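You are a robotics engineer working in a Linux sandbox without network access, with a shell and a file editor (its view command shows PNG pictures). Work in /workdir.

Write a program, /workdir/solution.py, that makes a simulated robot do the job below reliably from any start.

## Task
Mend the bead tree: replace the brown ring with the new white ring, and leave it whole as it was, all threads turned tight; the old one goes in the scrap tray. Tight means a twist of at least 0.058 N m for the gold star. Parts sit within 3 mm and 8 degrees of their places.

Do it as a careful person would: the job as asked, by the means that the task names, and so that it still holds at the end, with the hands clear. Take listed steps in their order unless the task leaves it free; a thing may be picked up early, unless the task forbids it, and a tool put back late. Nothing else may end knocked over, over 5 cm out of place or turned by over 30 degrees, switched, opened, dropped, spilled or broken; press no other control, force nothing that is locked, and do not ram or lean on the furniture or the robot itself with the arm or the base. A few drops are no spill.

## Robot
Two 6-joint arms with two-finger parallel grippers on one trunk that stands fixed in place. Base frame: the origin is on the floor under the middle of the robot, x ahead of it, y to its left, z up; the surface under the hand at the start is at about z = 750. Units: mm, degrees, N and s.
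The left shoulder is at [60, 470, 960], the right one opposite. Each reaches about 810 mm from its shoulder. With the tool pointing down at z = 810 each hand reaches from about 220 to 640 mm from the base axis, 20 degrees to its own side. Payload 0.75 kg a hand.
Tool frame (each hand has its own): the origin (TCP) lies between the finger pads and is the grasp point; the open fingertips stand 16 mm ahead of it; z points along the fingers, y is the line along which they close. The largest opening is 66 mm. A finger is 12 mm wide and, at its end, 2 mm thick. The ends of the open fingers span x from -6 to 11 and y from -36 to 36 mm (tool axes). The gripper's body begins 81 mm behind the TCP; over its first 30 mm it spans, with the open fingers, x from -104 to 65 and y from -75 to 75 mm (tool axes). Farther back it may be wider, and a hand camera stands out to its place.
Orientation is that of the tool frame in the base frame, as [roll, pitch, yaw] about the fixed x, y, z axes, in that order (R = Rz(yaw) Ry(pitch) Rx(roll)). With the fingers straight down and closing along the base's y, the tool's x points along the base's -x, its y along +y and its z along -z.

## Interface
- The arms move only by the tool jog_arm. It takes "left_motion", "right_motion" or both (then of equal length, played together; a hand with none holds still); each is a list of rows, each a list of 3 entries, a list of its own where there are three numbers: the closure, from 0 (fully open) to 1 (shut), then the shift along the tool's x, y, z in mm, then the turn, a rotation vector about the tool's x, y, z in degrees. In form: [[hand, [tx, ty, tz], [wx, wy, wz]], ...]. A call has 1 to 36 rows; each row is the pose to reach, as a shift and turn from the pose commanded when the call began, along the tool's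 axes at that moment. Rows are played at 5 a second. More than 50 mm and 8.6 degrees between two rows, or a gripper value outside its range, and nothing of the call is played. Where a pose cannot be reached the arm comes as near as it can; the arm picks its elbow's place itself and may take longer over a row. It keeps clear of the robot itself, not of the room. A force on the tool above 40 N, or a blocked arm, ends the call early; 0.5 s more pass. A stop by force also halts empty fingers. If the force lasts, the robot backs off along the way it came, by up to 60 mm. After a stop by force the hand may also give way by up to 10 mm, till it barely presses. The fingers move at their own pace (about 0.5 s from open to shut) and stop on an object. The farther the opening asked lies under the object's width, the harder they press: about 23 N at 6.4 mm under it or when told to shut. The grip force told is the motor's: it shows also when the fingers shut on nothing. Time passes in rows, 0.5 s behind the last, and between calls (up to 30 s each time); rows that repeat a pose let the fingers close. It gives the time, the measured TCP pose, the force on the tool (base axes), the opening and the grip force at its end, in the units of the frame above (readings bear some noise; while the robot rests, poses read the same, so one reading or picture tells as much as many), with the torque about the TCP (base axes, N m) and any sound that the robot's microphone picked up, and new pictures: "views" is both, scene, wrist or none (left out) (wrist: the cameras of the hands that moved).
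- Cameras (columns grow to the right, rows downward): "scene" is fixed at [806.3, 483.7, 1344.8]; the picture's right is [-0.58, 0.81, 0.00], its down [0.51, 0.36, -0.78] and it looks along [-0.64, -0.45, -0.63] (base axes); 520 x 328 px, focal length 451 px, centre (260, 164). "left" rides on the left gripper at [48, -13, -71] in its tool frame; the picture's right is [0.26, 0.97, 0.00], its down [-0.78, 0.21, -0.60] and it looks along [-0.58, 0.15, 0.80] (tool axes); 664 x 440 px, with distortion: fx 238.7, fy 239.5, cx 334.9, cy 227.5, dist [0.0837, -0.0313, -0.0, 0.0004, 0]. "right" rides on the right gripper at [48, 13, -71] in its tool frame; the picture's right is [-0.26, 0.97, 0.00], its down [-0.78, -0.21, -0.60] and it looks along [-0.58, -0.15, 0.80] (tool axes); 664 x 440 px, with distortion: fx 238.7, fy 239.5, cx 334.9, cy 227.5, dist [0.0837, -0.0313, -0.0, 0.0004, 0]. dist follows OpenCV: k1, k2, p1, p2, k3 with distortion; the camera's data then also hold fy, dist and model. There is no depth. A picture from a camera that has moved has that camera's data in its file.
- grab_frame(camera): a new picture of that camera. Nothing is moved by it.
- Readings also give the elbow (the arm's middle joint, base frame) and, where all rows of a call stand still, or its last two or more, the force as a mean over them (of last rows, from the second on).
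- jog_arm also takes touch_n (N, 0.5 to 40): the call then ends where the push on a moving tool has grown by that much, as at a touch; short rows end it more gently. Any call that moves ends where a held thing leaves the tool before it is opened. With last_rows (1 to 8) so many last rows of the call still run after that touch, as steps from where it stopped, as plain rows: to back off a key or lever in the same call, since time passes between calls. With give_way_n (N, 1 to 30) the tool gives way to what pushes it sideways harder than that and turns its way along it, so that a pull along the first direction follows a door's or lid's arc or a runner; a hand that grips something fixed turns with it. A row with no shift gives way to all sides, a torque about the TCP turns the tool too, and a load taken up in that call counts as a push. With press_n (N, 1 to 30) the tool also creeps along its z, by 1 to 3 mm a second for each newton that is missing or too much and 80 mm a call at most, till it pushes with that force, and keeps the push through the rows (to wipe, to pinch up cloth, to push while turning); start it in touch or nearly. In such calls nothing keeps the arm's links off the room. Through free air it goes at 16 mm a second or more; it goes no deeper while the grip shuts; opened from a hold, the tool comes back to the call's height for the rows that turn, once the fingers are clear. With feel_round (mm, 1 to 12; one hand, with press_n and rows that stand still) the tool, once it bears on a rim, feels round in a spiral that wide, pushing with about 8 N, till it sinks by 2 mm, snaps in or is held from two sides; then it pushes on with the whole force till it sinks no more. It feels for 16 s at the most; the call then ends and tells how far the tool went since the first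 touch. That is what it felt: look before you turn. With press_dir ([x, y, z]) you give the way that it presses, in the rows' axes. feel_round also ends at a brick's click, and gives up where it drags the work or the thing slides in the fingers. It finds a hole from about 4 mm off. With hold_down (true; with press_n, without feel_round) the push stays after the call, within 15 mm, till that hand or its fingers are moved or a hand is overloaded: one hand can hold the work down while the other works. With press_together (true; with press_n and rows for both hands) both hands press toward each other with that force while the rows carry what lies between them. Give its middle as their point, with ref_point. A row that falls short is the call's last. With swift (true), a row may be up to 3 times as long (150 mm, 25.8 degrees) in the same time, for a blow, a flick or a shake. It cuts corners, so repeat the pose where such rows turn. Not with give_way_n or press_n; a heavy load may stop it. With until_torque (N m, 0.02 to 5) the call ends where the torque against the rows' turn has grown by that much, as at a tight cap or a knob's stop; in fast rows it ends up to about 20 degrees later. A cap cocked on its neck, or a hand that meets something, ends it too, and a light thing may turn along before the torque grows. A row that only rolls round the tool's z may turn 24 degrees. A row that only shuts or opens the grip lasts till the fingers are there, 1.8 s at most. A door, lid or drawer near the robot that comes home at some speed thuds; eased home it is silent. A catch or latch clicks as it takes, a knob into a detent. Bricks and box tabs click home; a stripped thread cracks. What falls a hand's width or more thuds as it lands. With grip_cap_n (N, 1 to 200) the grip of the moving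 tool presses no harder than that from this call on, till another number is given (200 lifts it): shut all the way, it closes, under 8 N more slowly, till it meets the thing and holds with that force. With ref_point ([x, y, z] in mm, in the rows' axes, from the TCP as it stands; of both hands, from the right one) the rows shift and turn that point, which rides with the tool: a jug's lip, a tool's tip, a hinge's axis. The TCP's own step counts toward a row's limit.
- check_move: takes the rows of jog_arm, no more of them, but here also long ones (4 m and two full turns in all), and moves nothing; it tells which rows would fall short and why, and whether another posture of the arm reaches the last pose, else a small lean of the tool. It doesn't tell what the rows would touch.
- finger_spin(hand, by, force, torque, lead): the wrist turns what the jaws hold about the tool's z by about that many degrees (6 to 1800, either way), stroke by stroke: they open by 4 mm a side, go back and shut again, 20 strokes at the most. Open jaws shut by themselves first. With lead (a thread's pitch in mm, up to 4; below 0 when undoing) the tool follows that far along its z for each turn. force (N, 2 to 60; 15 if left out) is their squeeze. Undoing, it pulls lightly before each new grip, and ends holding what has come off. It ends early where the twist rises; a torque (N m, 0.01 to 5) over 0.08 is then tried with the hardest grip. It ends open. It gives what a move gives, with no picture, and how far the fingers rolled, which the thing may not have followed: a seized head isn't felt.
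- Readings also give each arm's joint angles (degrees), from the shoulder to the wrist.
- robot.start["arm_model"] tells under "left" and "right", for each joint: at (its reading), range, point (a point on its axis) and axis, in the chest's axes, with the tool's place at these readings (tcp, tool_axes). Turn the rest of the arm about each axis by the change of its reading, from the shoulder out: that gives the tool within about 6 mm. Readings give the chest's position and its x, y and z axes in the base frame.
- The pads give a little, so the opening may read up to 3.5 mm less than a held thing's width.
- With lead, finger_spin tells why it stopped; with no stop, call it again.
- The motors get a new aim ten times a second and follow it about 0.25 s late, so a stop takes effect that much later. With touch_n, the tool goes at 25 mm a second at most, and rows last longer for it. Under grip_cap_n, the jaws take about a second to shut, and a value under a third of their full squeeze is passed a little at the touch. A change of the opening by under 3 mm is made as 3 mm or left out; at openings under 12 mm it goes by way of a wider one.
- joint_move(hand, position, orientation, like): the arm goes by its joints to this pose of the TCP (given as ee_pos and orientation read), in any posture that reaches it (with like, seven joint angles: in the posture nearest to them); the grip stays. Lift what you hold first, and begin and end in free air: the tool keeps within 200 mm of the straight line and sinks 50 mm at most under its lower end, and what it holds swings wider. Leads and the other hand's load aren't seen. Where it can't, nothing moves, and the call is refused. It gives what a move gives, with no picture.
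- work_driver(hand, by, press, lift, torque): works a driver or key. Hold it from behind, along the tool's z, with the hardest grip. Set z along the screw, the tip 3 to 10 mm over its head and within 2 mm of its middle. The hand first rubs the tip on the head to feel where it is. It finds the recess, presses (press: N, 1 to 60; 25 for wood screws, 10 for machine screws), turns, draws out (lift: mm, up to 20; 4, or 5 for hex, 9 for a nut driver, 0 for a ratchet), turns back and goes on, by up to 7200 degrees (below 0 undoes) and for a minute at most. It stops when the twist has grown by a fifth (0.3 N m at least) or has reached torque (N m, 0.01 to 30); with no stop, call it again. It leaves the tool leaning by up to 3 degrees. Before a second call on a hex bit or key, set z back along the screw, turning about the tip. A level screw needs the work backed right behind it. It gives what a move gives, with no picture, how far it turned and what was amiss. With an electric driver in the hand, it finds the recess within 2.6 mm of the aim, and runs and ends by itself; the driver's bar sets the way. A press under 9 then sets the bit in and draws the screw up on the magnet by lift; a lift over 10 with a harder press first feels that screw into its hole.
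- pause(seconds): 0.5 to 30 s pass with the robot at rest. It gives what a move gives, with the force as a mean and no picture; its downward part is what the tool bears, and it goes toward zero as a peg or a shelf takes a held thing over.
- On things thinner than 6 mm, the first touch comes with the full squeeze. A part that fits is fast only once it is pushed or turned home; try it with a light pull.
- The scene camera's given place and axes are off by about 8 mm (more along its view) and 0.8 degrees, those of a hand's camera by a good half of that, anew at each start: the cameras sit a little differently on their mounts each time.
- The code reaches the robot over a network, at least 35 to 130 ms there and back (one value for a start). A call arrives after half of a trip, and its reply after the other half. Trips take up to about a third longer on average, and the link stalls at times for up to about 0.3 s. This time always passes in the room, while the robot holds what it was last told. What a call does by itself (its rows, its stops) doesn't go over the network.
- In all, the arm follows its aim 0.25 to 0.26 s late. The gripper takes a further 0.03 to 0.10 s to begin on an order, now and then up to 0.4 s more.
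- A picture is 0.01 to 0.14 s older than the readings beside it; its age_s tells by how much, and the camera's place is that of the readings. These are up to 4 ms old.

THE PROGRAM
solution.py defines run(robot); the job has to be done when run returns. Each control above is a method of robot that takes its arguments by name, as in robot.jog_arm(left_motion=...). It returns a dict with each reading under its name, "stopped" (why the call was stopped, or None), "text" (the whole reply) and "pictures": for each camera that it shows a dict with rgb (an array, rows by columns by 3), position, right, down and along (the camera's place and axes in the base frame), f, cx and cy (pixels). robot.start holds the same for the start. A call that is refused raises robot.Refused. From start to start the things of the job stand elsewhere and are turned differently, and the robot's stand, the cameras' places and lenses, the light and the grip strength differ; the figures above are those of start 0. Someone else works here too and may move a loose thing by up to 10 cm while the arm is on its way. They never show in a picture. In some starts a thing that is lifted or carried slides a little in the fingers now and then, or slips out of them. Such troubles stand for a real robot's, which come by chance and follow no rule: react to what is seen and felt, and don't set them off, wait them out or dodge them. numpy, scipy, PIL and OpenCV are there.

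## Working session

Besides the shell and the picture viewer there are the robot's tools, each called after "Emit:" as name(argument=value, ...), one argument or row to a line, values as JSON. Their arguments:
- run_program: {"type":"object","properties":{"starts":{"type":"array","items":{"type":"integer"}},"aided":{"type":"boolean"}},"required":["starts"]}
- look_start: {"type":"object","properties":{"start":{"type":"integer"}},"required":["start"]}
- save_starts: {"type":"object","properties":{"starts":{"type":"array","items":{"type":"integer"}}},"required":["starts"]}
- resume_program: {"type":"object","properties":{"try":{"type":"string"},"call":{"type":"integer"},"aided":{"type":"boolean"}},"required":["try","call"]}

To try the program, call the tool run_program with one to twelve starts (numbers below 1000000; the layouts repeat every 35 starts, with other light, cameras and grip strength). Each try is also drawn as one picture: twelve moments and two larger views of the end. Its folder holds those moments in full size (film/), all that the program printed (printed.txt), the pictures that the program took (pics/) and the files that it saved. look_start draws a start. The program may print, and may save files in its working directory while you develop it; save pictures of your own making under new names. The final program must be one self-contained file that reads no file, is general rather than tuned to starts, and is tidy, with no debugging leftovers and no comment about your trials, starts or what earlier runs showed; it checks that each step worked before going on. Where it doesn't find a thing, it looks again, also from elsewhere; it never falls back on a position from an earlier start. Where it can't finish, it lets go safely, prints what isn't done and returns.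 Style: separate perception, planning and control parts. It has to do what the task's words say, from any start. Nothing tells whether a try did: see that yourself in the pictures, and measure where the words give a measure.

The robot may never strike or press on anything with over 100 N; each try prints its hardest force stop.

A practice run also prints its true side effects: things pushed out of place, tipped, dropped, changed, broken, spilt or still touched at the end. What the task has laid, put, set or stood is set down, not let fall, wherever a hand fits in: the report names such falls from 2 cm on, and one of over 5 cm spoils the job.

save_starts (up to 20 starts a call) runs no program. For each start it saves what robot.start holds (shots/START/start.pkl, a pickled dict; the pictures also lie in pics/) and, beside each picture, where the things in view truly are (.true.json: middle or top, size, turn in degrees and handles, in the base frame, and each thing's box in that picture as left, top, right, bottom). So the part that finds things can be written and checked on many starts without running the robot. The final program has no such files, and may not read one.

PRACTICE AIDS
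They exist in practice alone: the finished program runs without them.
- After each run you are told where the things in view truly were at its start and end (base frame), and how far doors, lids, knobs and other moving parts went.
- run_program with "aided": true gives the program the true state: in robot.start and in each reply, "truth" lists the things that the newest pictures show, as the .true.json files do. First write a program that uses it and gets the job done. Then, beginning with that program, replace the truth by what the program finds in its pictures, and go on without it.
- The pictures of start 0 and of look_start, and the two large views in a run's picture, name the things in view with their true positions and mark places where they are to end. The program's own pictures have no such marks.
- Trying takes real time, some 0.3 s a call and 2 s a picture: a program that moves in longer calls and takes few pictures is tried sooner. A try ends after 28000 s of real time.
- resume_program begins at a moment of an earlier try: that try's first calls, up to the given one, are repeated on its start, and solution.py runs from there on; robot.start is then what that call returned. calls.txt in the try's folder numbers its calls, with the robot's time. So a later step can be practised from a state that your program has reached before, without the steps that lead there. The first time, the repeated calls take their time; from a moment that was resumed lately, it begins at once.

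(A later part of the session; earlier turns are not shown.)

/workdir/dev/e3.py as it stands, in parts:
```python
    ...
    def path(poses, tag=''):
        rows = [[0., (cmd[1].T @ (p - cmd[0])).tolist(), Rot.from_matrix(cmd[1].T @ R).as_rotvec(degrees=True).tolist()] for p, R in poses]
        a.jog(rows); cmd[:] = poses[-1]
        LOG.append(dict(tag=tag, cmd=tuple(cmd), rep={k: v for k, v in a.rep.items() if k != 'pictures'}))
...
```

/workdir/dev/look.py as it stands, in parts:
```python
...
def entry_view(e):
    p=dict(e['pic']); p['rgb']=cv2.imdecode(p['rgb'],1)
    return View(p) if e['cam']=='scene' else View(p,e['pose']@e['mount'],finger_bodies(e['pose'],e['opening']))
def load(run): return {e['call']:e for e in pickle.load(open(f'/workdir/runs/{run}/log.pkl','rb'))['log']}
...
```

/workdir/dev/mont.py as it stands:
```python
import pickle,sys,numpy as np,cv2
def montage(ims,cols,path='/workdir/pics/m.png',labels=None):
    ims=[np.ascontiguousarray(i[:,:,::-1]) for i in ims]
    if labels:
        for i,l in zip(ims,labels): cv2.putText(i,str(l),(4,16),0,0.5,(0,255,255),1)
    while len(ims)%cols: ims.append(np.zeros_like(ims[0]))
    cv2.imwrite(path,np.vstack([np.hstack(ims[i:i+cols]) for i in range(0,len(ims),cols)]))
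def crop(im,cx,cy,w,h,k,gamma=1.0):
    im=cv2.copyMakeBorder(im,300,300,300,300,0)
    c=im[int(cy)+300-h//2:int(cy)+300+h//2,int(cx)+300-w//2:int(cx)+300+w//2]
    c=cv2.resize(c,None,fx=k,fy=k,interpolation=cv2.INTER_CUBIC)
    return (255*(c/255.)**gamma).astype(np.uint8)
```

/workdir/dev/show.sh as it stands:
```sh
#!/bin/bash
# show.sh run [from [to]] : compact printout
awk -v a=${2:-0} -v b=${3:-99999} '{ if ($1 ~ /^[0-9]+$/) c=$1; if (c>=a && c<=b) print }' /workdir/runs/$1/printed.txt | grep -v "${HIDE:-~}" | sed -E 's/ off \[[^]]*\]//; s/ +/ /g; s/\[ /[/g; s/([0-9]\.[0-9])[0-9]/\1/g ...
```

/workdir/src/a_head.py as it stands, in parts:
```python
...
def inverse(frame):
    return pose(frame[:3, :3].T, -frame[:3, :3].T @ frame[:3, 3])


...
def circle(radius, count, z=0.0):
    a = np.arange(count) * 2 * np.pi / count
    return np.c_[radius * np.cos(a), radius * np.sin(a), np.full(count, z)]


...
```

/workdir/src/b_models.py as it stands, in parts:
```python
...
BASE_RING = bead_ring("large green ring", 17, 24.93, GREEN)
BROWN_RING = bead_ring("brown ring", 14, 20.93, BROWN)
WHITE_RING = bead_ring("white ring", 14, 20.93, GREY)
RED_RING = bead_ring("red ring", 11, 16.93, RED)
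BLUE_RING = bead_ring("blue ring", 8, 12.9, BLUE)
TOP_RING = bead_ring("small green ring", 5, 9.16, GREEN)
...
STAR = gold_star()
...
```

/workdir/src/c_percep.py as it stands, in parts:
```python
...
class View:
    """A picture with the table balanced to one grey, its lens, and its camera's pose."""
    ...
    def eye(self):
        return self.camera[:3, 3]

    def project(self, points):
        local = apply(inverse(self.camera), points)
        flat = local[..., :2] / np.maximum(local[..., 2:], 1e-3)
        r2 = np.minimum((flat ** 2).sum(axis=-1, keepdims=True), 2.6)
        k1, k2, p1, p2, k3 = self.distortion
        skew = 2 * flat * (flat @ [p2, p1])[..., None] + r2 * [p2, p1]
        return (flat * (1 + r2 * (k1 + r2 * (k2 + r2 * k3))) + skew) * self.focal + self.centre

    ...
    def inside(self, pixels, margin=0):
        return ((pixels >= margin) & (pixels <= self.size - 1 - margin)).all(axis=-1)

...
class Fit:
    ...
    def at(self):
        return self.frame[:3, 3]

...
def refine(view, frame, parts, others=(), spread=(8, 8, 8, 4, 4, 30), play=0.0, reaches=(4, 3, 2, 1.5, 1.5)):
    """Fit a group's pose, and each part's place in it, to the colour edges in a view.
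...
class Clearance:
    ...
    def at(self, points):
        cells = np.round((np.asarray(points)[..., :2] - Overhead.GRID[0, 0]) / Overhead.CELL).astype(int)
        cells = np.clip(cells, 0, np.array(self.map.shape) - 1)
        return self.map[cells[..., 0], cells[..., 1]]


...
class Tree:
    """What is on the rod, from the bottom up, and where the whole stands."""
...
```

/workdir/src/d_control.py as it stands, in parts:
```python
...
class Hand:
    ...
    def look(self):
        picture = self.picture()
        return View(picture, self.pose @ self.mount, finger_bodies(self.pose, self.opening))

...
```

```bash
cd /workdir; ls runs | tail -12; cat dev/lib.py | head -40; ls runs/031* | head -40
```

```text
028_start15
029_start15
030_start1
030_start3
031_start0
031_start11
031_start15
031_start2
031_start23
031_start34
031_start4
031_start9
import glob, pickle, sys, time
for f in sorted(glob.glob('/workdir/src/[a-y]_*.py')): exec(compile(open(f).read(), f, 'exec'))
np.set_printoptions(precision=2, suppress=True, linewidth=160)
from mont import montage, crop
def toolpose(st, side): return pose(Rotation.from_euler('xyz', st[side+'_orientation'], degrees=True).as_matrix(), st[side+'_ee_pos'])
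def draw(view, fits, size=120, k=4, centre=None, gamma=.75):
    c = np.round(view.project(fits[0].edges.points).mean(0) if centre is None else centre)
    im = crop(np.clip(view.rgb, 0, 255).astype(np.uint8), c[0], c[1], size, size, k, gamma)
    for f in fits:
        e = f.edges
        for u, o, ok in zip(view.project(e.points), e.offset, e.found):
            q = np.round((u - c + size // 2 + .5) * k - .5).astype(int)
            cv2.rectangle(im, (int(q[0]), int(q[1])), (int(q[0]) + 1, int(q[1]) + 1), (255, 255, 255) if ok and abs(o) < .8 else (255, 0, 255), -1)
    return im
runs/031_start0:
calls.txt
film
film.png
log.pkl
pics
printed.txt
solution.py

runs/031_start11:
calls.txt
film
film.png
log.pkl
pics
printed.txt
solution.py

runs/031_start15:
calls.txt
film
film.png
log.pkl
pics
printed.txt
solution.py

runs/031_start2:
calls.txt
film
film.png
log.pkl
pics
printed.txt
solution.py

runs/031_start23:
calls.txt
film
film.png
```

```bash
cd /workdir; grep -n "crown" runs/031_start15/printed.txt | head -3; HIDE=xx dev/show.sh 031_start15 | awk '/crown/{f=1} f' | head -70
```

```text
332: 579  931  crown
430: 724 1138  crown
450: 743 1162  crown
 579 931 crown
 581 934 ~ survey 0.7 [453.6 70.2 790.7] [0.4 -0.2] 0.7 0.6 0.7 0.8 0.9 0.6
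 581 934 ~survey True [454.2 69.9 791.0] lean [6.5 4.2 -0.0] plinth [458, 78, 793] y-92 t0
 581 934 find_loose:starar
 584 940 ~ fit_loose starar 0.9 [395.3 192.7 754.7] [-2.4 0.7] 
 584 940 ~ fit_loose starar 0.3 [294.7 468.9 754.7] [4.1 1.5] 
 584 940 ~ fit_loose starar 0.2 [450.6 585.8 754.7] [-1.0 -0.1] 
 584 940 lift_from_table:starar
 588 947 ~ fit_loose starar 0.8 [399.0 198.1 754.7] [-1.3 -1.4] 
 590 950 ~ fit_loose starar 0.8 [400.3 198.5 754.7] [-2.5 -1.3] 
 592 954 ~ fit_loose starar 0.9 [400.3 198.8 754.7] [-1.5 -1.6] 
 594 956 lowered True felt [0.4 -0.1 ]
 595 958 grip 5.2 [-1.2 0. 34.6] star [402, 205, 767] y-1 t0
 597 961 ~ fit_held starar 0.7 [399.6 200.4 766.9] [-2.7 -0.3] 
 600 968 spot [372. 164. 752.5]
 600 968 set_down
 603 974 ~ fit_held starar 0.7 [372.5 162.0 790.2] [-0.1 0.4] 
 603 974 lay
 608 981 lowered False felt [1.0 0.1]
 608 981 release [371.6 164.6 755.2] table 752.6 star [374, 172, 767] y-1 t3
 612 987 ~ fit_loose starar 0.9 [370.7 164.7 755.2] [-1.5 -1.1] 
 612 987 find_loose:starar
 615 994 ~ fit_loose starar 0.9 [364.6 160.3 755.2] [-2.4 0.4] 
 615 994 ~ fit_loose starar 0.3 [293.5 465.9 755.2] [1.8 1.5] 
 615 994 ~ fit_loose starar 0.2 [445.8 578.4 755.2] [0.1 -1.3] 
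 615 994 lift_from_table:starar
 619 1001 ~ fit_loose starar 0.8 [369.5 165.2 755.2] [-0.1 -1.5 ] 
 621 1005 ~ fit_loose starar 0.8 [370.2 166.0 755.2] [-2.0 -1.6] 
 623 1008 ~ fit_loose starar 0.9 [370.5 166.1 755.2] [-1.5 -1.7] 
 626 1012 lowered True felt [0.5 0.2]
 627 1013 grip 5.3 [0.0 0. 34.0] star [373, 172, 767] y-1 t0
 629 1016 ~ fit_held starar 0.7 [369.1 167.1 766.5] [-2.4 -0.4] 
 629 1016 thread_on
 632 1023 ~ fit_held starar 0.7 [455.3 71.1 859.5] [0.8 -0.3] 
 632 1023 ~ track 0.7 [453.8 70.0 790.3] [0. 0.] 0.7 0.6 0.8 0.9 0.9 0.0
 632 1023 track [453.8 70.0 790.3] rel [1.4 1.1 21.7] held [0.2 -0.3 34.0] [2.1 -0.0]
 634 1026 ~ fit_held starar 0.8 [453.1 69.1 842.5] [2.9 -0.1] 
 634 1026 ~ track 0.7 [454.5 70.0 791. ] [-0. 0.] 0.8 0.6 0.8 0.8 0.9 0.0
 634 1026 track [454.5 70.0 791. ] rel [-1.3 -0.9 4.0] held [1.7 -0.3 34.1] [-0.5 -0.0]
 640 1034 ~ fit_held starar 0.9 [454.2 69.3 842.3] [0.7 0.1] 
 640 1034 ~ track 0.7 [455.1 70.4 791.5] [0. 0.] 0.7 0.5 0.7 0.9 0.8 0.0
 640 1034 track [455.1 70.4 791.5] rel [-0.9 -1.0 3.3] held [1.6 -0.3 34.1] [-0.6 -0.0]
 649 1044 lowered False felt [1.0 0.3]
 650 1045 ~ fit_held starar 0.8 [455.7 69.8 841.8] [0.4 -0.2] 
 650 1045 ~ track 0.7 [454.7 70.7 790.2] [0. 0.] 0.7 0.6 0.7 0.9 0.8 0.0
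 650 1045 track [454.7 70.7 790.2] rel [1.0 -0.8 4.0] held [1.6 -0.3 34.1] [-0.9 -0.0]
 653 1049 ~ fit_held starar 0.9 [454.8 70.4 845.6] [0.2 -0.0] 
 653 1049 ~ track 0.7 [454.6 70.6 790.7] [0. 0.] 0.7 0.6 0.7 0.9 0.8 0.0
 653 1049 track [454.6 70.6 790.7] rel [0.1 -0.2 7.4] held [1.7 -0.3 34.1] [-1.2 -0.1]
 655 1052 ~ fit_held starar 0.8 [454.5 71.0 842.1] [0.0 -0.1 ] 
 655 1052 ~ track 0.7 [454.8 70.8 790.6] [0. 0.] 0.7 0.6 0.7 0.8 0.9 0.0
 655 1052 track [454.8 70.8 790.6] rel [-0.3 0.2 3.9] held [1.7 -0.3 34.1] [-1.1 -0.1]
 663 1062 lowered False felt [1.1 0.4]
 664 1063 ~ fit_held starar 0.8 [455.5 70.1 841.8] [-0.2 -0.0] 
 664 1063 ~ track 0.7 [455.0 70.8 790.4 ] [0. 0.] 0.7 0.6 0.7 0.9 0.8 0.0
 664 1063 track [455.0 70.8 790.4 ] rel [0.4 -0.7 3.9] held [1.7 -0.3 34.1] [-1.2 -0.1]
 667 1067 ~ fit_held starar 0.9 [455.1 71.0 844.7] [-0.3 -0.0] 
 667 1067 ~ track 0.7 [454.9 70.8 790.9 ] [0. 0.] 0.7 0.6 0.7 0.8 0.8 0.0
 667 1067 track [454.9 70.8 790.9 ] rel [0.1 0.2 6.3] held [1.7 -0.3 34.1] [-1.1 -0.1]
 674 1075 ~ fit_held starar 0.7 [455.3 70.6 842.2] [-0.4 0.0] 
 674 1075 ~ track 0.7 [454.8 70.9 790.7] [0. 0.] 0.7 0.6 0.8 0.9 0.9 0.0
 674 1075 track [454.8 70.9 790.7] rel [0.4 -0.2 3.9] held [1.6 -0.3 34.1] [-1.0 -0.1]
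 678 1080 lowered False felt [1.0 0.9]
 679 1081 ~ fit_held starar 0.8 [455.3 70.7 842.0] [-0.3 0.0] 
 679 1081 ~ track 0.7 [455.2 70.7 790.5] [0. 0.] 0.7 0.5 0.7 0.8 0.9 0.0
 679 1081 track [455.2 70.7 790.5] rel [0.0 -0.0 3.9] held [1.7 -0.3 34.1] [-1.1 -0.1]
 682 1086 ~ fit_held starar 0.8 [457.4 70.7 850.2] [-0.9 0.3] 
 682 1086 ~ track 0.7 [455. 70.8 790.5 ] [0. 0.] 0.7 0.6 0.8 0.8 0.8 0.0
 682 1086 track [455. 70.8 790.5 ] rel [2.4 -0.0 12.2] held [1.2 -0.3 34.1] [-0.1 -0.2 ]
 690 1095 ~ fit_held starar 0.8 [455.7 70.6 842.2] [0.5 -0.0] 
```

```bash
cd /workdir; python3 dev/look.py 031_start15 130 5 629 664; cp pics/m.png pics/m1.png; python3 - <<'E'
import sys; sys.path.insert(0,'/workdir/dev')
exec(open('/workdir/dev/look.py').read())
L=load('031_start15')
for c in (592,597,623,629,632,634,650,664,679):
    e=L[c]; print(c, e['pose'][:3,3], [(t['name'][:9],t['centre'],t['tilt']) for t in e['truth'] if t['name'] in('gold star','small green bead ring','black marble plinth')])
E
```

```text
629 [369.2 167.2 800.6] 0.026
664 [456.4  70.5 876. ] 0.013
592 [400.  199.3 794.3] [('small gre', [458.0, 77.0, 824.0], 0), ('gold star', [402.0, 203.0, 766.0], 0), ('black mar', [458.0, 78.0, 793.0], 0)]
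597 [398.3 200.7 801.6] [('small gre', [458.0, 77.0, 824.0], 0), ('gold star', [402.0, 206.0, 778.0], 0), ('black mar', [458.0, 78.0, 793.0], 0)]
623 [371.  165.3 795.5] [('small gre', [458.0, 77.0, 824.0], 0), ('gold star', [373.0, 172.0, 766.0], 0), ('black mar', [458.0, 78.0, 793.0], 0)]
629 [369.2 167.2 800.6] [('small gre', [458.0, 77.0, 824.0], 0), ('gold star', [372.0, 173.0, 778.0], 0), ('black mar', [458.0, 78.0, 793.0], 0)]
632 [457.3  71.3 893.6] [('small gre', [458.0, 77.0, 824.0], 0), ('gold star', [462.0, 78.0, 869.0], 2), ('black mar', [458.0, 78.0, 793.0], 0)]
634 [456.3  69.4 876.6] [('small gre', [458.0, 77.0, 824.0], 0), ('gold star', [460.0, 77.0, 852.0], 1), ('black mar', [458.0, 78.0, 793.0], 0)]
650 [457.1  70.1 876. ] [('small gre', [459.0, 77.0, 824.0], 0), ('gold star', [462.0, 77.0, 852.0], 2), ('black mar', [459.0, 77.0, 793.0], 0)]
664 [456.4  70.5 876. ] [('small gre', [459.0, 77.0, 824.0], 0), ('gold star', [462.0, 77.0, 852.0], 3), ('black mar', [459.0, 77.0, 793.0], 0)]
679 [456.2  71.2 876.2] [('small gre', [459.0, 77.0, 824.0], 0), ('gold star', [462.0, 78.0, 852.0], 3), ('black mar', [459.0, 77.0, 793.0], 0)]
```

View /workdir/pics/m1.png

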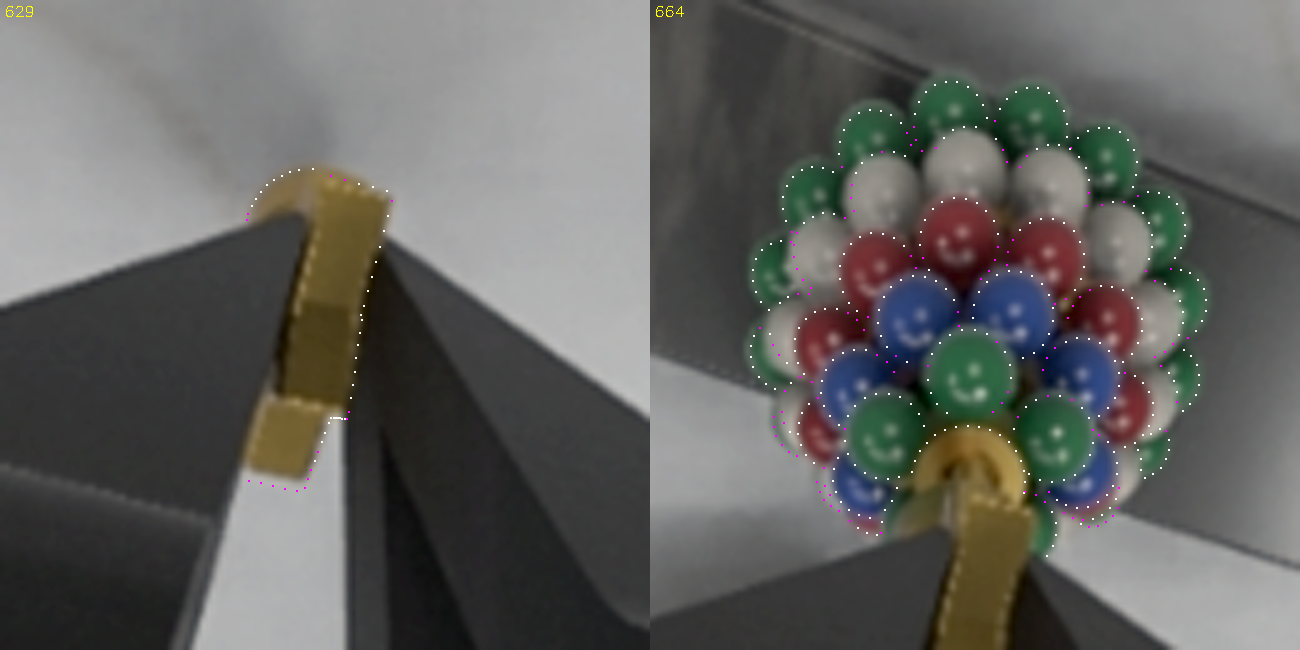

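```bash
cd /workdir; for r in 15 9 2 0 4 11; do echo == $r; HIDE=xx dev/show.sh 031_start$r | grep -E "release|grip|lifts" | cut -c1-120 | awk '{printf "%s\n",$0}' | grep -E "star|lifts" | head -8; done; HIDE=xx dev/show.sh 031_start15 | grep -E "release|grip" | grep -v star
```

```text
== 15
 165 281 lifts True
 177 303 release [400.6 199.3 754.7] table 752.4 star [402, 204, 767] y-1 t3
 595 958 grip 5.2 [-1.2 0. 34.6] star [402, 205, 767] y-1 t0
 608 981 release [371.6 164.6 755.2] table 752.6 star [374, 172, 767] y-1 t3
 627 1013 grip 5.3 [0.0 0. 34.0] star [373, 172, 767] y-1 t0
 868 1328 release [372.4 159.7 755.0] table 751.8 star [374, 166, 767] y-1 t4
== 9
 189 307 lifts True
 201 329 release [438. 214.9 746.1] table 745.4 star [437, 218, 767] y7 t3
 581 934 grip 5.5 [1. 0. 34.0] star [437, 218, 767] y6 t2
 624 998 lifts False
== 2
 183 300 lifts True
 195 322 release [349.4 170.0 749.9] table 750.2 star [349, 165, 767] y-4 t0
 576 926 grip 5.5 [-0.3 0. 33.6] star [349, 164, 767] y-4 t0
 607 975 lifts False
== 0
 149 245 lifts True
 162 269 release [494.0 306.9 746.4] table 746.6 star [493, 302, 767] y-2 t0
 538 867 grip 5.6 [-0.4 0. 34.4] star [494, 303, 767] y-4 t0
 574 922 lifts False
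== 4
 142 246 lifts True
 155 269 release [304.4 212.4 745.4 ] table 745.3 star [305, 216, 767] y5 t1
 531 887 grip 5.5 [-0.7 0. 33.9 ] star [304, 216, 767] y5 t0
 586 971 lifts False
== 11
 198 333 lifts True
 210 356 release [441.1 259.6 747.4] table 746.6 star [440, 257, 767] y2 t0
 585 970 grip 5.5 [0.5 0. 33.9] star [442, 256, 767] y1 t1
 195 334 grip 24.7 [3.6 0. 15.0] small g [459, 74, 824] y-92 t0
 211 359 release [433. 251.7 748.7] table 752.5 small g [430, 253, 755] y-94 t1
 229 390 grip 32.2 [2.4 0. 14.8] blue ri [459, 75, 816] y-92 t0
 244 414 release [345.1 251.9 750.1] table 752.1 blue ri [343, 255, 755] y-95 t2
 268 453 grip 40.0 [2.0 0. 15.0] red rin [458, 77, 807] y-93 t0
 282 477 release [384.7 307.9 750.4] table 752.0 red rin [381, 308, 756] y-96 t3
 302 512 grip 48.1 [2.7 0. 14.0] brown r [457, 78, 798] y-94 t0
 321 543 release [361.8 -135.2 773.0] table 752.7 brown r [361, -128, 767] y-95 t22
 358 607 grip 47.5 [3.9 0. 15.0] white r [319, 175, 755] y146 t1
 397 661 release [455.4 71.5 795.9] table 752.1 white r [459, 78, 797] y148 t1
 421 700 grip 40.2 [3.9 0. 14.9] red rin [382, 314, 755] y-96 t2
 449 742 release [457.5 71.9 807.2] table 752.6 red rin [459, 78, 807] y-93 t1
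 471 778 grip 32.2 [3.7 0. 16.1] blue ri [344, 259, 755] y-94 t0
 517 841 release [456.4 71.1 814.2 ] table 752.4 blue ri [459, 77, 815] y-93 t0
 540 878 grip 24.7 [3.4 0. 16.7] small g [431, 258, 755] y-95 t0
 574 924 release [455.4 71.0 821.9] table 752.6 small g [458, 77, 825] y-92 t1
```

```bash
cd /workdir; HIDE=xx dev/show.sh 031_start15 128 182; python3 - <<'E'
import sys; sys.path.insert(0,'/workdir/dev')
exec(open('/workdir/dev/look.py').read())
L=load('031_start15')
for c,e in L.items():
  if 60<c<182: print(c, e['tag'][-30:], e['pose'][:3,3], [(t['name'][:9],t['centre'],t['tilt']) for t in e['truth'] if t['name'] in('gold star','black marble plinth')], e['state']['load'] and np.array(e['state']['load'][1])[:3,3])
E
```

```text
 128 222 ~ track 0.7 [455.3 68.1 791.5] [0. -0.] 0.8 0.8 0.8 0.9 0.8 0.6
 128 222 ~track [455.3 68.1 791.5] 
 133 230 turned -360 False z 44.1 hd 71 q6 170 star [460, 75, 849] y-49 t1 | plinth [459, 75, 793] y-92 t1
 137 236 ~ track 0.7 [455.2 68.2 791.3] [0. -0.] 0.8 0.7 0.7 0.5 0.6 0.7
 137 236 ~track [455.2 68.2 791.3] 
 140 242 turned -360 False z 44.4 hd 71 q6 169 star [459, 75, 849] y131 t0 | plinth [459, 75, 793] y-92 t0
 144 249 ~ track 0.7 [455.5 68.4 791.7] [0. -0.] 0.8 0.7 0.7 0.8 0.8 0.7
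 144 249 ~track [455.5 68.4 791.7] 
 151 260 turned -360 False z 44.8 hd 71 q6 169 star [459, 75, 850] y-49 t1 | plinth [459, 75, 793] y-92 t0
 155 266 ~ track 0.7 [455.6 68.4 791.6 ] [0. -0.] 0.8 0.7 0.7 0.8 0.9 0.7
 155 266 ~track [455.6 68.4 791.6 ] 
 161 276 turned -360 False z 44.9 hd 71 q6 170 star [459, 74, 850] y131 t1 | plinth [459, 75, 793] y-92 t0
 164 280 pulled, felt [-0.2 -0.4 ]
 165 281 ~ fit_held starar 0.5 [454.8 66.8 844.1 ] [1.3 -0.1] 
 165 281 ~ track 0.7 [455.1 68.0 792.4] [-0. -0.] 0.8 0.2 0.8 0.9 0.9 0.0
 165 281 track [455.1 68.0 792.4] rel [-0.2 -1.1 4.1] held [-0.0 0.3 34.3] [0.8 0.0]
 165 281 lifts True
 166 283 set_down
 170 294 ~ fit_held starar 0.7 [399.0 199.3 791.0] [0.6 0.2] 
 170 294 lay
 177 303 lowered False felt [1.0 -0.0]
 177 303 release [400.6 199.3 754.7] table 752.4 star [402, 204, 767] y-1 t3
 181 309 ~ fit_loose starar 0.8 [400.6 199.2 754.7] [-2.1 -1.8] 
 181 309 set_aside:small green ring
62 r/unscrew/take_star/track_tree [453.5  69.8 866. ] [('gold star', [458.0, 76.0, 846.0], 0), ('black mar', [458.0, 76.0, 793.0], 0)] None
69 r/unscrew/take_star/track_tree [454.6  68.1 865.8] [('gold star', [458.0, 76.0, 846.0], 0), ('black mar', [458.0, 76.0, 793.0], 0)] None
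78 r/unscrew/take_star/track_tree [454.1  69.8 867.6] [('gold star', [458.0, 75.0, 846.0], 0), ('black mar', [458.0, 75.0, 793.0], 0)] None
86 r/unscrew/take_star/track_tree [454.1  70.1 866.4] [('gold star', [458.0, 75.0, 847.0], 0), ('black mar', [458.0, 75.0, 793.0], 0)] None
95 r/unscrew/take_star/track_tree [454.9  68.8 868.3] [('gold star', [458.0, 75.0, 847.0], 0), ('black mar', [458.0, 75.0, 793.0], 0)] None
102 r/unscrew/take_star/track_tree [454.6  70.6 869.3] [('gold star', [459.0, 75.0, 848.0], 0), ('black mar', [459.0, 75.0, 793.0], 0)] None
113 r/unscrew/take_star/track_tree [454.4  69.2 870.7] [('gold star', [458.0, 75.0, 848.0], 0), ('black mar', [458.0, 75.0, 793.0], 0)] None
121 r/unscrew/take_star/track_tree [455.   68.5 868.8] [('gold star', [458.0, 75.0, 848.0], 0), ('black mar', [458.0, 75.0, 793.0], 0)] None
128 r/unscrew/take_star/track_tree [454.4  69.3 868.4] [('gold star', [459.0, 75.0, 849.0], 0), ('black mar', [459.0, 75.0, 793.0], 0)] None
137 r/unscrew/take_star/track_tree [455.9  68.4 870.1] [('gold star', [459.0, 75.0, 849.0], 0), ('black mar', [459.0, 75.0, 793.0], 0)] None
144 r/unscrew/take_star/track_tree [455.5  67.9 870.7] [('gold star', [459.0, 75.0, 849.0], 0), ('black mar', [459.0, 75.0, 793.0], 0)] None
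155 r/unscrew/take_star/track_tree [455.9  67.9 873.3] [('gold star', [459.0, 75.0, 850.0], 0), ('black mar', [459.0, 75.0, 793.0], 0)] None
165 /unscrew/star_lifts/track_tree [455.6  67.4 878.4] [('gold star', [459.0, 74.0, 857.0], 1), ('black mar', [459.0, 75.0, 793.0], 0)] [-0.06  0.   34.31]
170 set_aside:gold star/set_down [401.1 199.7 825.4] [('gold star', [402.0, 205.0, 803.0], 4), ('black mar', [459.0, 75.0, 793.0], 0)] [-0.01  0.32 34.31]
181 t_aside:gold star/set_down/lay [402.1 200.3 810.9] [('gold star', [402.0, 203.0, 766.0], 0), ('black mar', [459.0, 75.0, 793.0], 0)] None
```

```bash
cd /workdir; cat > dev/t_star.py <<'E'
import sys; sys.path.insert(0,'/workdir/dev')
exec(open('/workdir/dev/look.py').read())
for run in sys.argv[1:]:
    L=load(run); print('==',run); n=0
    for c,e in L.items():
        s=e['state']
        if not s['load'] or s['load'][0]!='gold star' or e['cam']=='scene': continue
        if 'overview' in e['tag']: continue
        v=entry_view(e); held=np.array(s['load'][1])
        t=Tree(); t.frame=np.array(s['frame']); SH={x.name:x for x in (BASE_RING,BROWN_RING,WHITE_RING,RED_RING,BLUE_RING,TOP_RING,STAR)}
        t.parts=[(SH[k],np.array(p)) for k,p in s['parts'] if k!='gold star']
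        f=refine(v,e['pose']@held,[(STAR,np.eye(4))],t.bodies,(4,1,5,0.1,6,0.1),reaches=(4,3,2,1.5,1.5))
        h=inverse(e['pose'])@f.frame
        tr=[x for x in e['truth'] if x['name']=='gold star']
        print(c,e['tag'][-22:],'bel',held[:3,3],'fit',h[:3,3],'%.1f'%np.degrees(h[0,2]),'m %.2f n %d'%(f.match,len(f.edges.body)), tr and 'true %.1f'%(e['pose'][2,3]-tr[0]['centre'][2]+16.6-(t.at[2]-788.5)))
        n+=1
        if n>9: break
E
python3 dev/t_star.py 031_start15 031_start9 031_start2 031_start0 031_start4 031_start11
```

```text
== 031_start15
165 /star_lifts/track_tree bel [-0.06  0.   34.31] fit [ 1.74 -0.39 30.02] 1.0 m 0.54 n 41 true 34.9
170 ide:gold star/set_down bel [-0.01  0.32 34.31] fit [ 0.35  0.29 38.14] -1.4 m 0.96 n 45 true 35.0
597 t_from_table:gold star bel [-1.21  0.   34.63] fit [-2.82  0.23 38.36] 0.8 m 0.95 n 40 true 37.6
600 crown/free_spot bel [-1.82 -0.4  34.61] fit [-2.82  0.12 37.52] 1.9 m 0.88 n 52 true 37.6
603 crown/set_down bel [-1.82 -0.4  34.61] fit [-2.7   0.22 38.27] 0.7 m 0.95 n 41 true 37.9
629 t_from_table:gold star bel [ 0.09  0.   34.07] fit [-1.43  0.28 38.08] 1.5 m 0.78 n 50 true 36.6
632 n/thread_on/track_tree bel [-0.16 -0.3  34.07] fit [-0.52  0.08 36.63] 0.7 m 0.91 n 46 true 38.6
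634 n/thread_on/track_tree bel [ 0.23 -0.34 34.09] fit [ 2.   -0.37 34.  ] -1.0 m 0.86 n 43 true 39.4
640 n/thread_on/track_tree bel [ 1.75 -0.35 34.14] fit [ 1.97 -0.41 33.69] -0.7 m 0.88 n 41 true 38.6
650 n/thread_on/track_tree bel [ 1.66 -0.37 34.14] fit [ 0.37 -0.13 35.54] 0.1 m 0.87 n 39 true 37.6
== 031_start9
189 /star_lifts/track_tree bel [ 0.79  0.   33.71] fit [ 2.08 -0.2  31.03] -0.4 m 0.82 n 44 true 33.6
194 ide:gold star/set_down bel [ 0.3   0.33 33.72] fit [ 0.53  0.14 32.7 ] 0.6 m 0.92 n 53 true 34.3
583 t_from_table:gold star bel [ 1.    0.   34.03] fit [ 1.35  0.16 33.16] -2.0 m 0.88 n 49 true 35.7
586 n/thread_on/track_tree bel [ 0.86  0.27 34.03] fit [ 1.42  0.16 32.8 ] -2.3 m 0.86 n 44 true 34.5
588 n/thread_on/track_tree bel [ 0.9   0.32 34.03] fit [ 1.75  0.07 32.39] -2.4 m 0.93 n 40 true 34.4
590 n/thread_on/track_tree bel [ 0.85  0.31 34.03] fit [ 2.94 -0.26 30.96] -3.0 m 0.90 n 41 true 34.5
604 n/thread_on/track_tree bel [ 0.73  0.36 34.03] fit [ 2.82 -0.16 31.54] -3.8 m 0.79 n 43 true 33.5
617 /star_lifts/track_tree bel [ 1.01  0.29 34.02] fit [ 1.1   0.05 32.02] -0.7 m 0.68 n 50 true 33.8
== 031_start2
183 /star_lifts/track_tree bel [-1.1   0.   34.73] fit [-1.15 -0.08 33.06] 1.1 m 0.78 n 37 true 34.4
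188 ide:gold star/set_down bel [-1.91  0.29 34.72] fit [-1.17  0.04 33.41] -0.0 m 0.83 n 46 true 34.3
578 t_from_table:gold star bel [-0.34  0.   33.61] fit [-0.25  0.14 32.9 ] 0.6 m 0.91 n 46 true 32.9
581 n/thread_on/track_tree bel [-0.52  0.29 33.61] fit [ 0.06  0.19 32.89] -0.2 m 0.83 n 42 true 33.9
583 n/thread_on/track_tree bel [-0.22  0.33 33.61] fit [ 1.4  -0.23 31.57] -1.2 m 0.82 n 39 true 34.5
586 n/thread_on/track_tree bel [-0.1   0.28 33.61] fit [ 1.41 -0.47 30.67] -0.4 m 0.78 n 37 true 34.4
593 n/thread_on/track_tree bel [ 0.31  0.29 33.61] fit [ 1.34 -0.25 30.98] -1.1 m 0.60 n 40 true 33.4
602 /star_lifts/track_tree bel [ 0.1   0.39 33.62] fit [ 1.19 -0.2  31.62] -1.2 m 0.74 n 39 true 33.3
== 031_start0
149 /star_lifts/track_tree bel [ 0.32  0.   33.6 ] fit [ 0.93  0.42 33.52] -0.8 m 0.68 n 53 true 33.4
154 ide:gold star/set_down bel [ 0.81  0.43 33.6 ] fit [ 0.64  0.3  33.71] -0.5 m 0.81 n 68 true 33.6
540 t_from_table:gold star bel [-0.4   0.   34.41] fit [ 0.23  0.04 32.66] 2.5 m 0.63 n 63 true 35.4
543 n/thread_on/track_tree bel [-0.68  0.23 34.41] fit [ 0.62 -0.12 31.51] 4.1 m 0.57 n 58 true 35.3
545 n/thread_on/track_tree bel [-0.54  0.39 34.41] fit [ 1.32 -0.02 32.03] -1.6 m 0.70 n 54 true 34.3
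546 n/thread_on/track_tree bel [ 1.09 -0.26 32.41] fit [ 1.   -0.24 32.54] -1.8 m 0.79 n 47 true 35.0
556 n/thread_on/track_tree bel [ 1.06 -0.26 32.41] fit [ 0.52 -0.06 33.49] -1.9 m 0.71 n 51 true 34.4
567 /star_lifts/track_tree bel [ 1.1  -0.26 32.41] fit [-0.3   0.06 34.84] -3.4 m 0.79 n 48 true 33.6
== 031_start4
142 /star_lifts/track_tree bel [-0.94  0.   35.28] fit [ 0.71  0.11 34.01] -1.2 m 0.86 n 43 true 35.3
147 ide:gold star/set_down bel [-0.04  0.35 35.28] fit [-0.55  0.31 35.  ] 0.5 m 0.84 n 50 true 35.4
533 t_from_table:gold star bel [-0.74  0.   33.9 ] fit [-1.1   0.3  33.57] 0.4 m 0.82 n 49 true 34.5
536 n/thread_on/track_tree bel [-1.29  0.35 33.9 ] fit [-0.29  0.12 32.19] -0.7 m 0.66 n 44 true 33.6
538 n/thread_on/track_tree bel [-1.27  0.41 33.9 ] fit [ 2.49 -0.35 29.59] -3.1 m 0.80 n 46 true 35.3
540 n/thread_on/track_tree bel [-0.58  0.42 33.88] fit [ 1.83 -0.24 30.29] -2.4 m 0.89 n 44 true 34.7
549 n/thread_on/track_tree bel [-0.35  0.43 33.87] fit [ 1.17  0.02 31.86] -3.6 m 0.68 n 44 true 33.6
553 crown bel [-0.2   0.43 33.86] fit [-0.99  0.41 34.64] -3.3 m 0.76 n 51 true 33.7
555 n/thread_on/track_tree bel [-0.66  0.34 33.9 ] fit [-0.06  0.13 33.08] -3.0 m 0.71 n 48 true 35.0
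557 n/thread_on/track_tree bel [-0.46  0.28 33.88] fit [ 0.81 -0.11 31.51] -2.7 m 0.80 n 45 true 34.3
== 031_start11
198 /star_lifts/track_tree bel [-0.35  0.   33.46] fit [ 1.87 -0.17 31.66] -1.8 m 0.93 n 42 true 33.9
203 ide:gold star/set_down bel [ 0.53  0.14 33.45] fit [ 0.09  0.09 33.24] 0.2 m 0.96 n 52 true 33.7
587 t_from_table:gold star bel [ 0.58  0.   33.96] fit [ 0.48  0.2  33.73] -0.5 m 0.96 n 53 true 35.0
```

```bash
cd /workdir; HIDE=xx W=220 dev/show.sh 031_start11 575 615; python3 - <<'E'
import pickle
L=pickle.load(open('/workdir/runs/031_start11/log.pkl','rb'))
for m in L['moves']:
    if 586<=m['call']<=592: print(m['call'],m['t'],m['tag'],m['pos'],m['w'],m['text'] and m['text'][:400])
E
grep -l "left the tool\|leaves the tool\|held thing" runs/*/printed.txt
```

```text
 575 956 ~ fit_loose starar 0.9 [443.0 259.0 747.4] [-0.0 0.6 ] 
 577 960 ~ fit_loose starar 0.9 [442.8 259. 747.4] [1.1 0.7] 
 584 968 lowered True felt [0.5 0.2]
 585 970 grip 5.5 [0.5 0. 33.9] star [442, 256, 767] y1 t1
 587 973 ~ fit_held starar 0.9 [442.0 259.7 760.5] [0.7 -0.1] 
 587 973 thread_on
 588 973 STOP stopped in row 5 (left hand): the held thing left the tool; the commanded pose is now the measured one q [30. 29. 0. 95. -2. 59. 30.] F [-5.5, 2.8, 0.0]
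Trying again: stopped in row 5 (left hand): the held thing left the tool; the commanded pose is now the measured one
 588 975 recover
 592 982 look_for_astray
 595 986 ~ survey 0.7 [515.6 184.5 784.9] [0.1 0.0] 0.8 0.6 0.7 0.9 0.9 0.0
 595 986 ~ survey 0.6 [515.7 184.4 784.9] [-0.2 0.2] 0.8 0.6 0.7 0.8 0.9 0.2
 595 986 crown
 598 991 ~ survey 0.7 [516.0 184.3 785.0] [-0.0 -0.2] 0.8 0.6 0.7 0.9 0.8 0.6
 598 991 ~survey True [515.9 184.0 785.0] lean [-2.2 -2.1 -0. ] plinth [513, 181, 793] y-90 t0
 598 991 find_loose:starar
 601 997 ~ fit_loose starar 0.4 [412.8 270.7 746.2] [-7.1 -3.0] 
 601 997 ~ fit_loose starar 0.3 [459.6 -34.8 746.1] [-0.2 1.9] 
 601 997 ~ fit_loose starar 0.2 [545.1 578.2 746.1] [-0.3 0.2] 
 601 997 ~ fit_loose starar 0.4 [395.7 582.5 746.1] [2.4 0.7] 
 603 1001 ~ fit_loose starar 0.6 [405.6 271.4 746.1] [8.2 6.0] 
 603 1001 ~ fit_loose starar 0.6 [729.0 -88.3 746.1] [0.5 -0.5] 
 603 1001 ~ fit_loose starar 0.3 [451.9 -41.4 746.1] [-2.1 3.6] 
 603 1001 ~ fit_loose starar 0.2 [472.1 574.3 746.1] [1.2 0.2] 
 603 1001 lift_from_table:starar
 607 1009 ~ fit_loose starar 0.3 [402.9 275.3 746.1] [-7.7 1.4] 
Trying again: the starar is not where it was
 607 1009 recover
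 609 1013 crown
 612 1018 ~ survey 0.7 [516.1 184.2 785.2] [-0.1 0.1 ] 0.8 0.6 0.7 0.9 0.9 0.6
 612 1018 ~survey True [516.0 184.3 785.2] lean [-2.2 -1.9 0. ] plinth [513, 181, 793] y-90 t0
 612 1018 find_loose:starar
 615 1024 ~ fit_loose starar 0.5 [403.7 271.9 746.1] [12.1 7.1] 
 615 1024 ~ fit_loose starar 0.2 [451.0 -36.9 746.1] [-0.0 4.5] 
 615 1024 ~ fit_loose starar 0.2 [532.2 576.3 746.1] [-0.2 0.6] 
 615 1024 ~ fit_loose starar 0.4 [395.9 582.6 746.2] [-9.0 -0.5] 
586 971.8 crown/lift_from_table:gold star [442.3, 259.5, 794.1] 5.5 None
587 973.0 crown/lift_from_table:gold star [442.6, 259.4, 794.5] 5.5 None
588 975.0 crown/thread_on [441.1, 260.3, 826.4] 0.0 time_s: 975.0
left_ee_pos: [441.1, 260.3, 826.4]
left_orientation: [176.8, -1.5, 179.4]
left_ft_force: [-5.5, 2.8, 0.0]
left_wrist_torque: [-0.04, -0.12, -0.06]
left_width: 0.0
left_grip_force: 24.3
left_joint angles: [29.8, 28.8, 0.0, 95.3, -2.3, 58.8, 30.3]
left_elbow: [231.0, 372.0, 1194.0]
right_ee_pos: [316.8, -376.8, 1039.5]
right_orientation: [178.9, 0.2, 180.0]
right_ft_force: [0.2, 0.2, -
589 976.2 recover [441.1, 260.3, 826.4] 0.0 None
590 977.6 recover [441.6, 259.4, 826.5] 14.0 None
591 980.0 recover [438.1, 261.5, 886.6] 14.0 None
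592 981.8 recover [438.0, 261.2, 886.8] 65.7 None
runs/028_start15/printed.txt
runs/031_start11/printed.txt
```

```bash
cd /workdir; grep -h "plinth heading" runs/031*/printed.txt; python3 - <<'E'
import sys; sys.path.insert(0,'/workdir/dev')
exec(open('/workdir/dev/look.py').read())
ims=[];lab=[]
for r in ('23','34','9','15'):
    L=load('031_start'+r)
    es=[e for e in L.values() if e['tag'].endswith('room_round_tree')][:1]
    for e in es:
        v=entry_view(e); F=np.array(e['state']['frame']); c=np.round(v.project(F[:3,3]))
        ims.append(crop(np.clip(v.rgb,0,255).astype(np.uint8),c[0],c[1],160,160,2,.75)); lab.append(r+' %d'%e['call'])
montage(ims,4,labels=lab)
E
```

```text
  21   38   plinth heading -72
  22   38   plinth heading 70
  22   39   plinth heading -72
 728 1218   plinth heading -100
  22   39   plinth heading -74
  21   39   plinth heading 76
  22   38   plinth heading -64
 777 1268   plinth heading -20
```

View /workdir/pics/m.png

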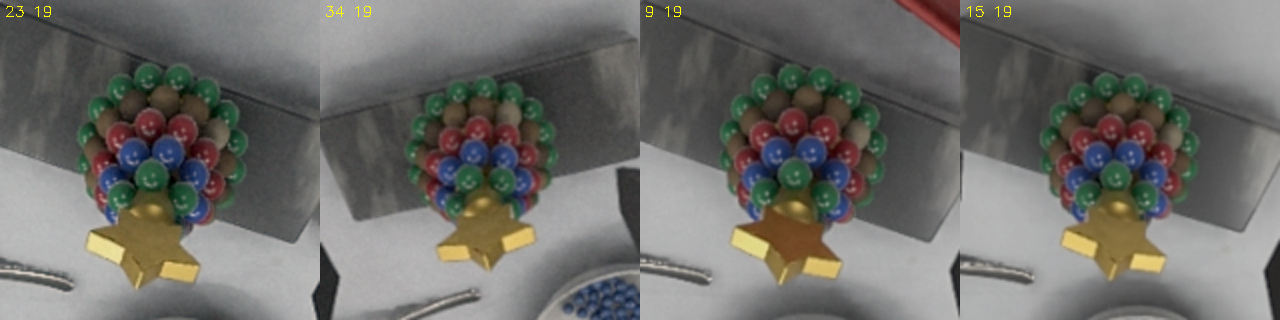

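```bash
cd /workdir; python3 - <<'E'
import sys; sys.path.insert(0,'/workdir/dev')
exec(open('/workdir/dev/look.py').read())
ims=[];lab=[]
for r,k in (('23',0),('34',0),('9',0),('9',1),('15',0),('2',1)):
    L=load('031_start'+r)
    es=[e for e in L.values() if e['tag'].endswith('room_round_tree') and e['pose'][2,3]>960]
    e=es[k]
    v=entry_view(e); F=np.array(e['state']['frame']); c=np.round(v.project(F[:3,3]))
    im=crop(np.clip(v.rgb,0,255).astype(np.uint8),c[0],c[1],200,140,2,.75)
    box=np.array([[x*23,y*65,z] for x,y in((-1,-1),(1,-1),(1,1),(-1,1)) for z in (-4.5,-38.5)])+F[:3,3]
    for u in v.project(box): cv2.circle(im,tuple(int(a) for a in (u-c+[100,70])*2),2,(255,0,255),-1)
    ims.append(im); lab.append(r+' %d'%e['call'])
montage(ims,3,labels=lab)
E
```

```text
(no output)
```

View /workdir/pics/m.png

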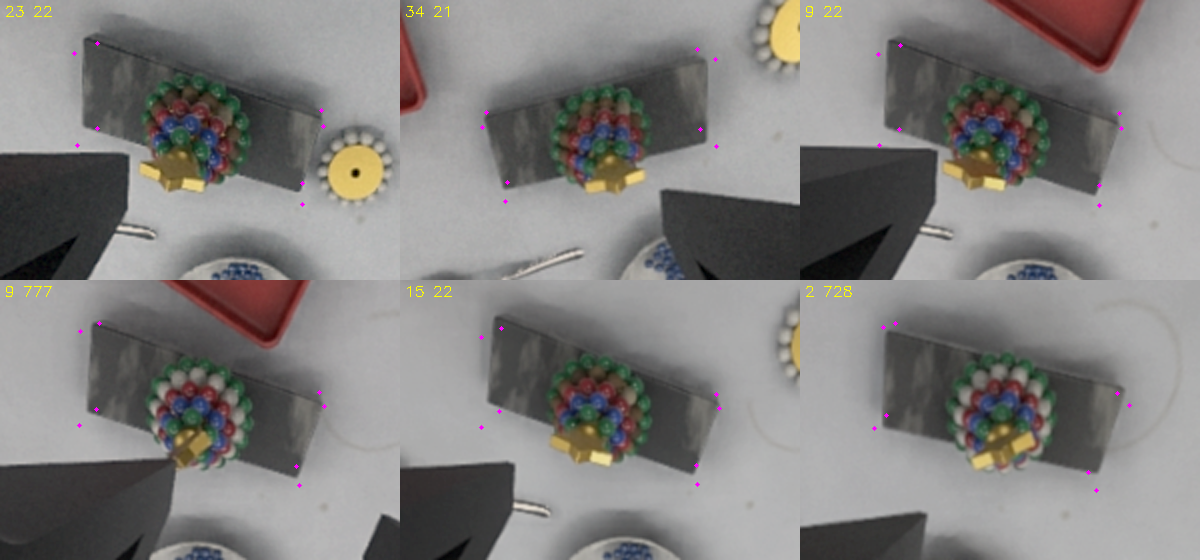

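```bash
cd /workdir; python3 - <<'E'
import sys; sys.path.insert(0,'/workdir/dev')
exec(open('/workdir/dev/look.py').read())
ims=[];lab=[]
for r in ('23','9','0'):
    L=load('031_start'+r)
    e=[e for e in L.values() if e['cam']=='scene'][0]
    t=[x for x in e['truth'] if x['name']=='black marble plinth'][0]; print(t)
    v=entry_view(e); c=np.round(v.project(np.array(t['centre'])))
    ims.append(crop(np.clip(v.rgb,0,255).astype(np.uint8),c[0],c[1],100,100,4,.75)); lab.append(r)
L=load('031_start9')
for e in [e for e in L.values() if e['cam']!='scene' and ('calibrate' in e['tag'] or 'free_spot' in e['tag'] or 'set_down' in e['tag'])][1:4]:
    v=entry_view(e); F=np.array(L[22]['state']['frame']); c=np.round(v.project(F[:3,3]))
    ims.append(crop(np.clip(v.rgb,0,255).astype(np.uint8),c[0],c[1],200,200,2,.75)); lab.append(str(e['call']))
montage(ims,3,labels=lab)
E
```

```text
Traceback (most recent call last):
  File "<stdin>", line 7, in <module>
IndexError: list index out of range
```

View /workdir/pics/m.png

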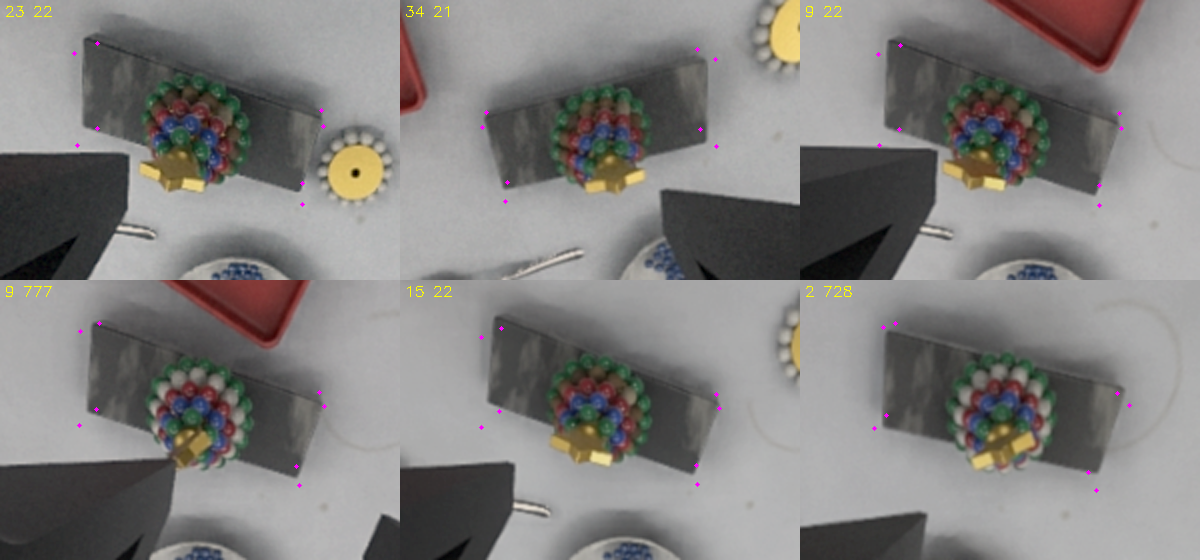

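```bash
cd /workdir; python3 - <<'E'
import sys,json; sys.path.insert(0,'/workdir/dev')
exec(open('/workdir/dev/look.py').read())
ims=[];lab=[]
for r in ('23','9','0'):
    st=pickle.load(open(f'shots/{r}/start.pkl','rb')); T=json.load(open(glob.glob(f'shots/{r}/pics/*scene.true.json')[0]))
    T=T if isinstance(T,list) else T['things']
    t=[x for x in T if x['name']=='black marble plinth'][0]; print(t)
    v=View(st['pictures']['scene']); c=np.round(v.project(np.array(t['centre'])))
    ims.append(crop(np.clip(v.rgb,0,255).astype(np.uint8),c[0],c[1],100,100,4,.75)); lab.append(r)
L=load('031_start9')
for e in [e for e in L.values() if e['cam']!='scene' and ('calibrate' in e['tag'] or 'free_spot' in e['tag'] or 'set_down' in e['tag'])][1:4]:
    v=entry_view(e); F=np.array(L[22]['state']['frame']); c=np.round(v.project(F[:3,3]))
    ims.append(crop(np.clip(v.rgb,0,255).astype(np.uint8),c[0],c[1],200,200,2,.75)); lab.append(str(e['call']))
montage(ims,3,labels=lab)
E
```

```text
{'name': 'black marble plinth', 'centre': [440.0, 20.0, 793.0], 'size': [130.0, 46.0, 86.0], 'yaw': -90.0, 'tilt': 0, 'foot_top_z': [750.0, 836.0], 'box': [142, 198, 207, 250]}
{'name': 'black marble plinth', 'centre': [440.0, 20.0, 793.0], 'size': [130.0, 46.0, 86.0], 'yaw': -90.0, 'tilt': 0, 'foot_top_z': [750.0, 836.0], 'box': [187, 273, 276, 307]}
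{'name': 'black marble plinth', 'centre': [490.0, 170.0, 793.0], 'size': [130.0, 46.0, 86.0], 'yaw': -90.0, 'tilt': 0, 'foot_top_z': [750.0, 836.0], 'box': [185, 248, 268, 314]}Traceback (most recent call last):
  File "<stdin>", line 13, in <module>
  File "/workdir/dev/mont.py", line 11, in crop
    c=cv2.resize(c,None,fx=k,fy=k,interpolation=cv2.INTER_CUBIC)
cv2.error: OpenCV(4.12.0) /io/opencv/modules/imgproc/src/resize.cpp:4208: error: (-215:Assertion failed) !ssize.empty() in function 'resize'
```

```bash
cd /workdir; python3 - <<'E'
import sys,json; sys.path.insert(0,'/workdir/dev')
exec(open('/workdir/dev/look.py').read())
ims=[];lab=[]
for r in ('23','9','0'):
    st=pickle.load(open(f'shots/{r}/start.pkl','rb')); T=json.load(open(glob.glob(f'shots/{r}/pics/*scene.true.json')[0]))
    T=T if isinstance(T,list) else T['things']
    t=[x for x in T if x['name']=='black marble plinth'][0]
    v=View(st['pictures']['scene']); c=np.round(v.project(np.array(t['centre'])))
    ims.append(crop(np.clip(v.rgb,0,255).astype(np.uint8),c[0],c[1],100,100,4,.75)); lab.append(r)
L=load('031_start9'); F=np.array(L[22]['state']['frame']); n=0
for e in [e for e in L.values() if e['cam']!='scene' and ('calibrate' in e['tag'] or 'free_spot' in e['tag'] or 'set_down' in e['tag'] or 'scrap' in e['tag'])]:
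    v=entry_view(e);  c=np.round(v.project(F[:3,3]))
    if not v.inside(c,70) or np.linalg.norm(e['pose'][:2,3]-F[:2,3])<90 or n>2: continue
    n+=1; ims.append(crop(np.clip(v.rgb,0,255).astype(np.uint8),c[0],c[1],200,200,2,.75)); lab.append(str(e['call']))
montage(ims,3,labels=lab)
E
```

```text
(no output)
```

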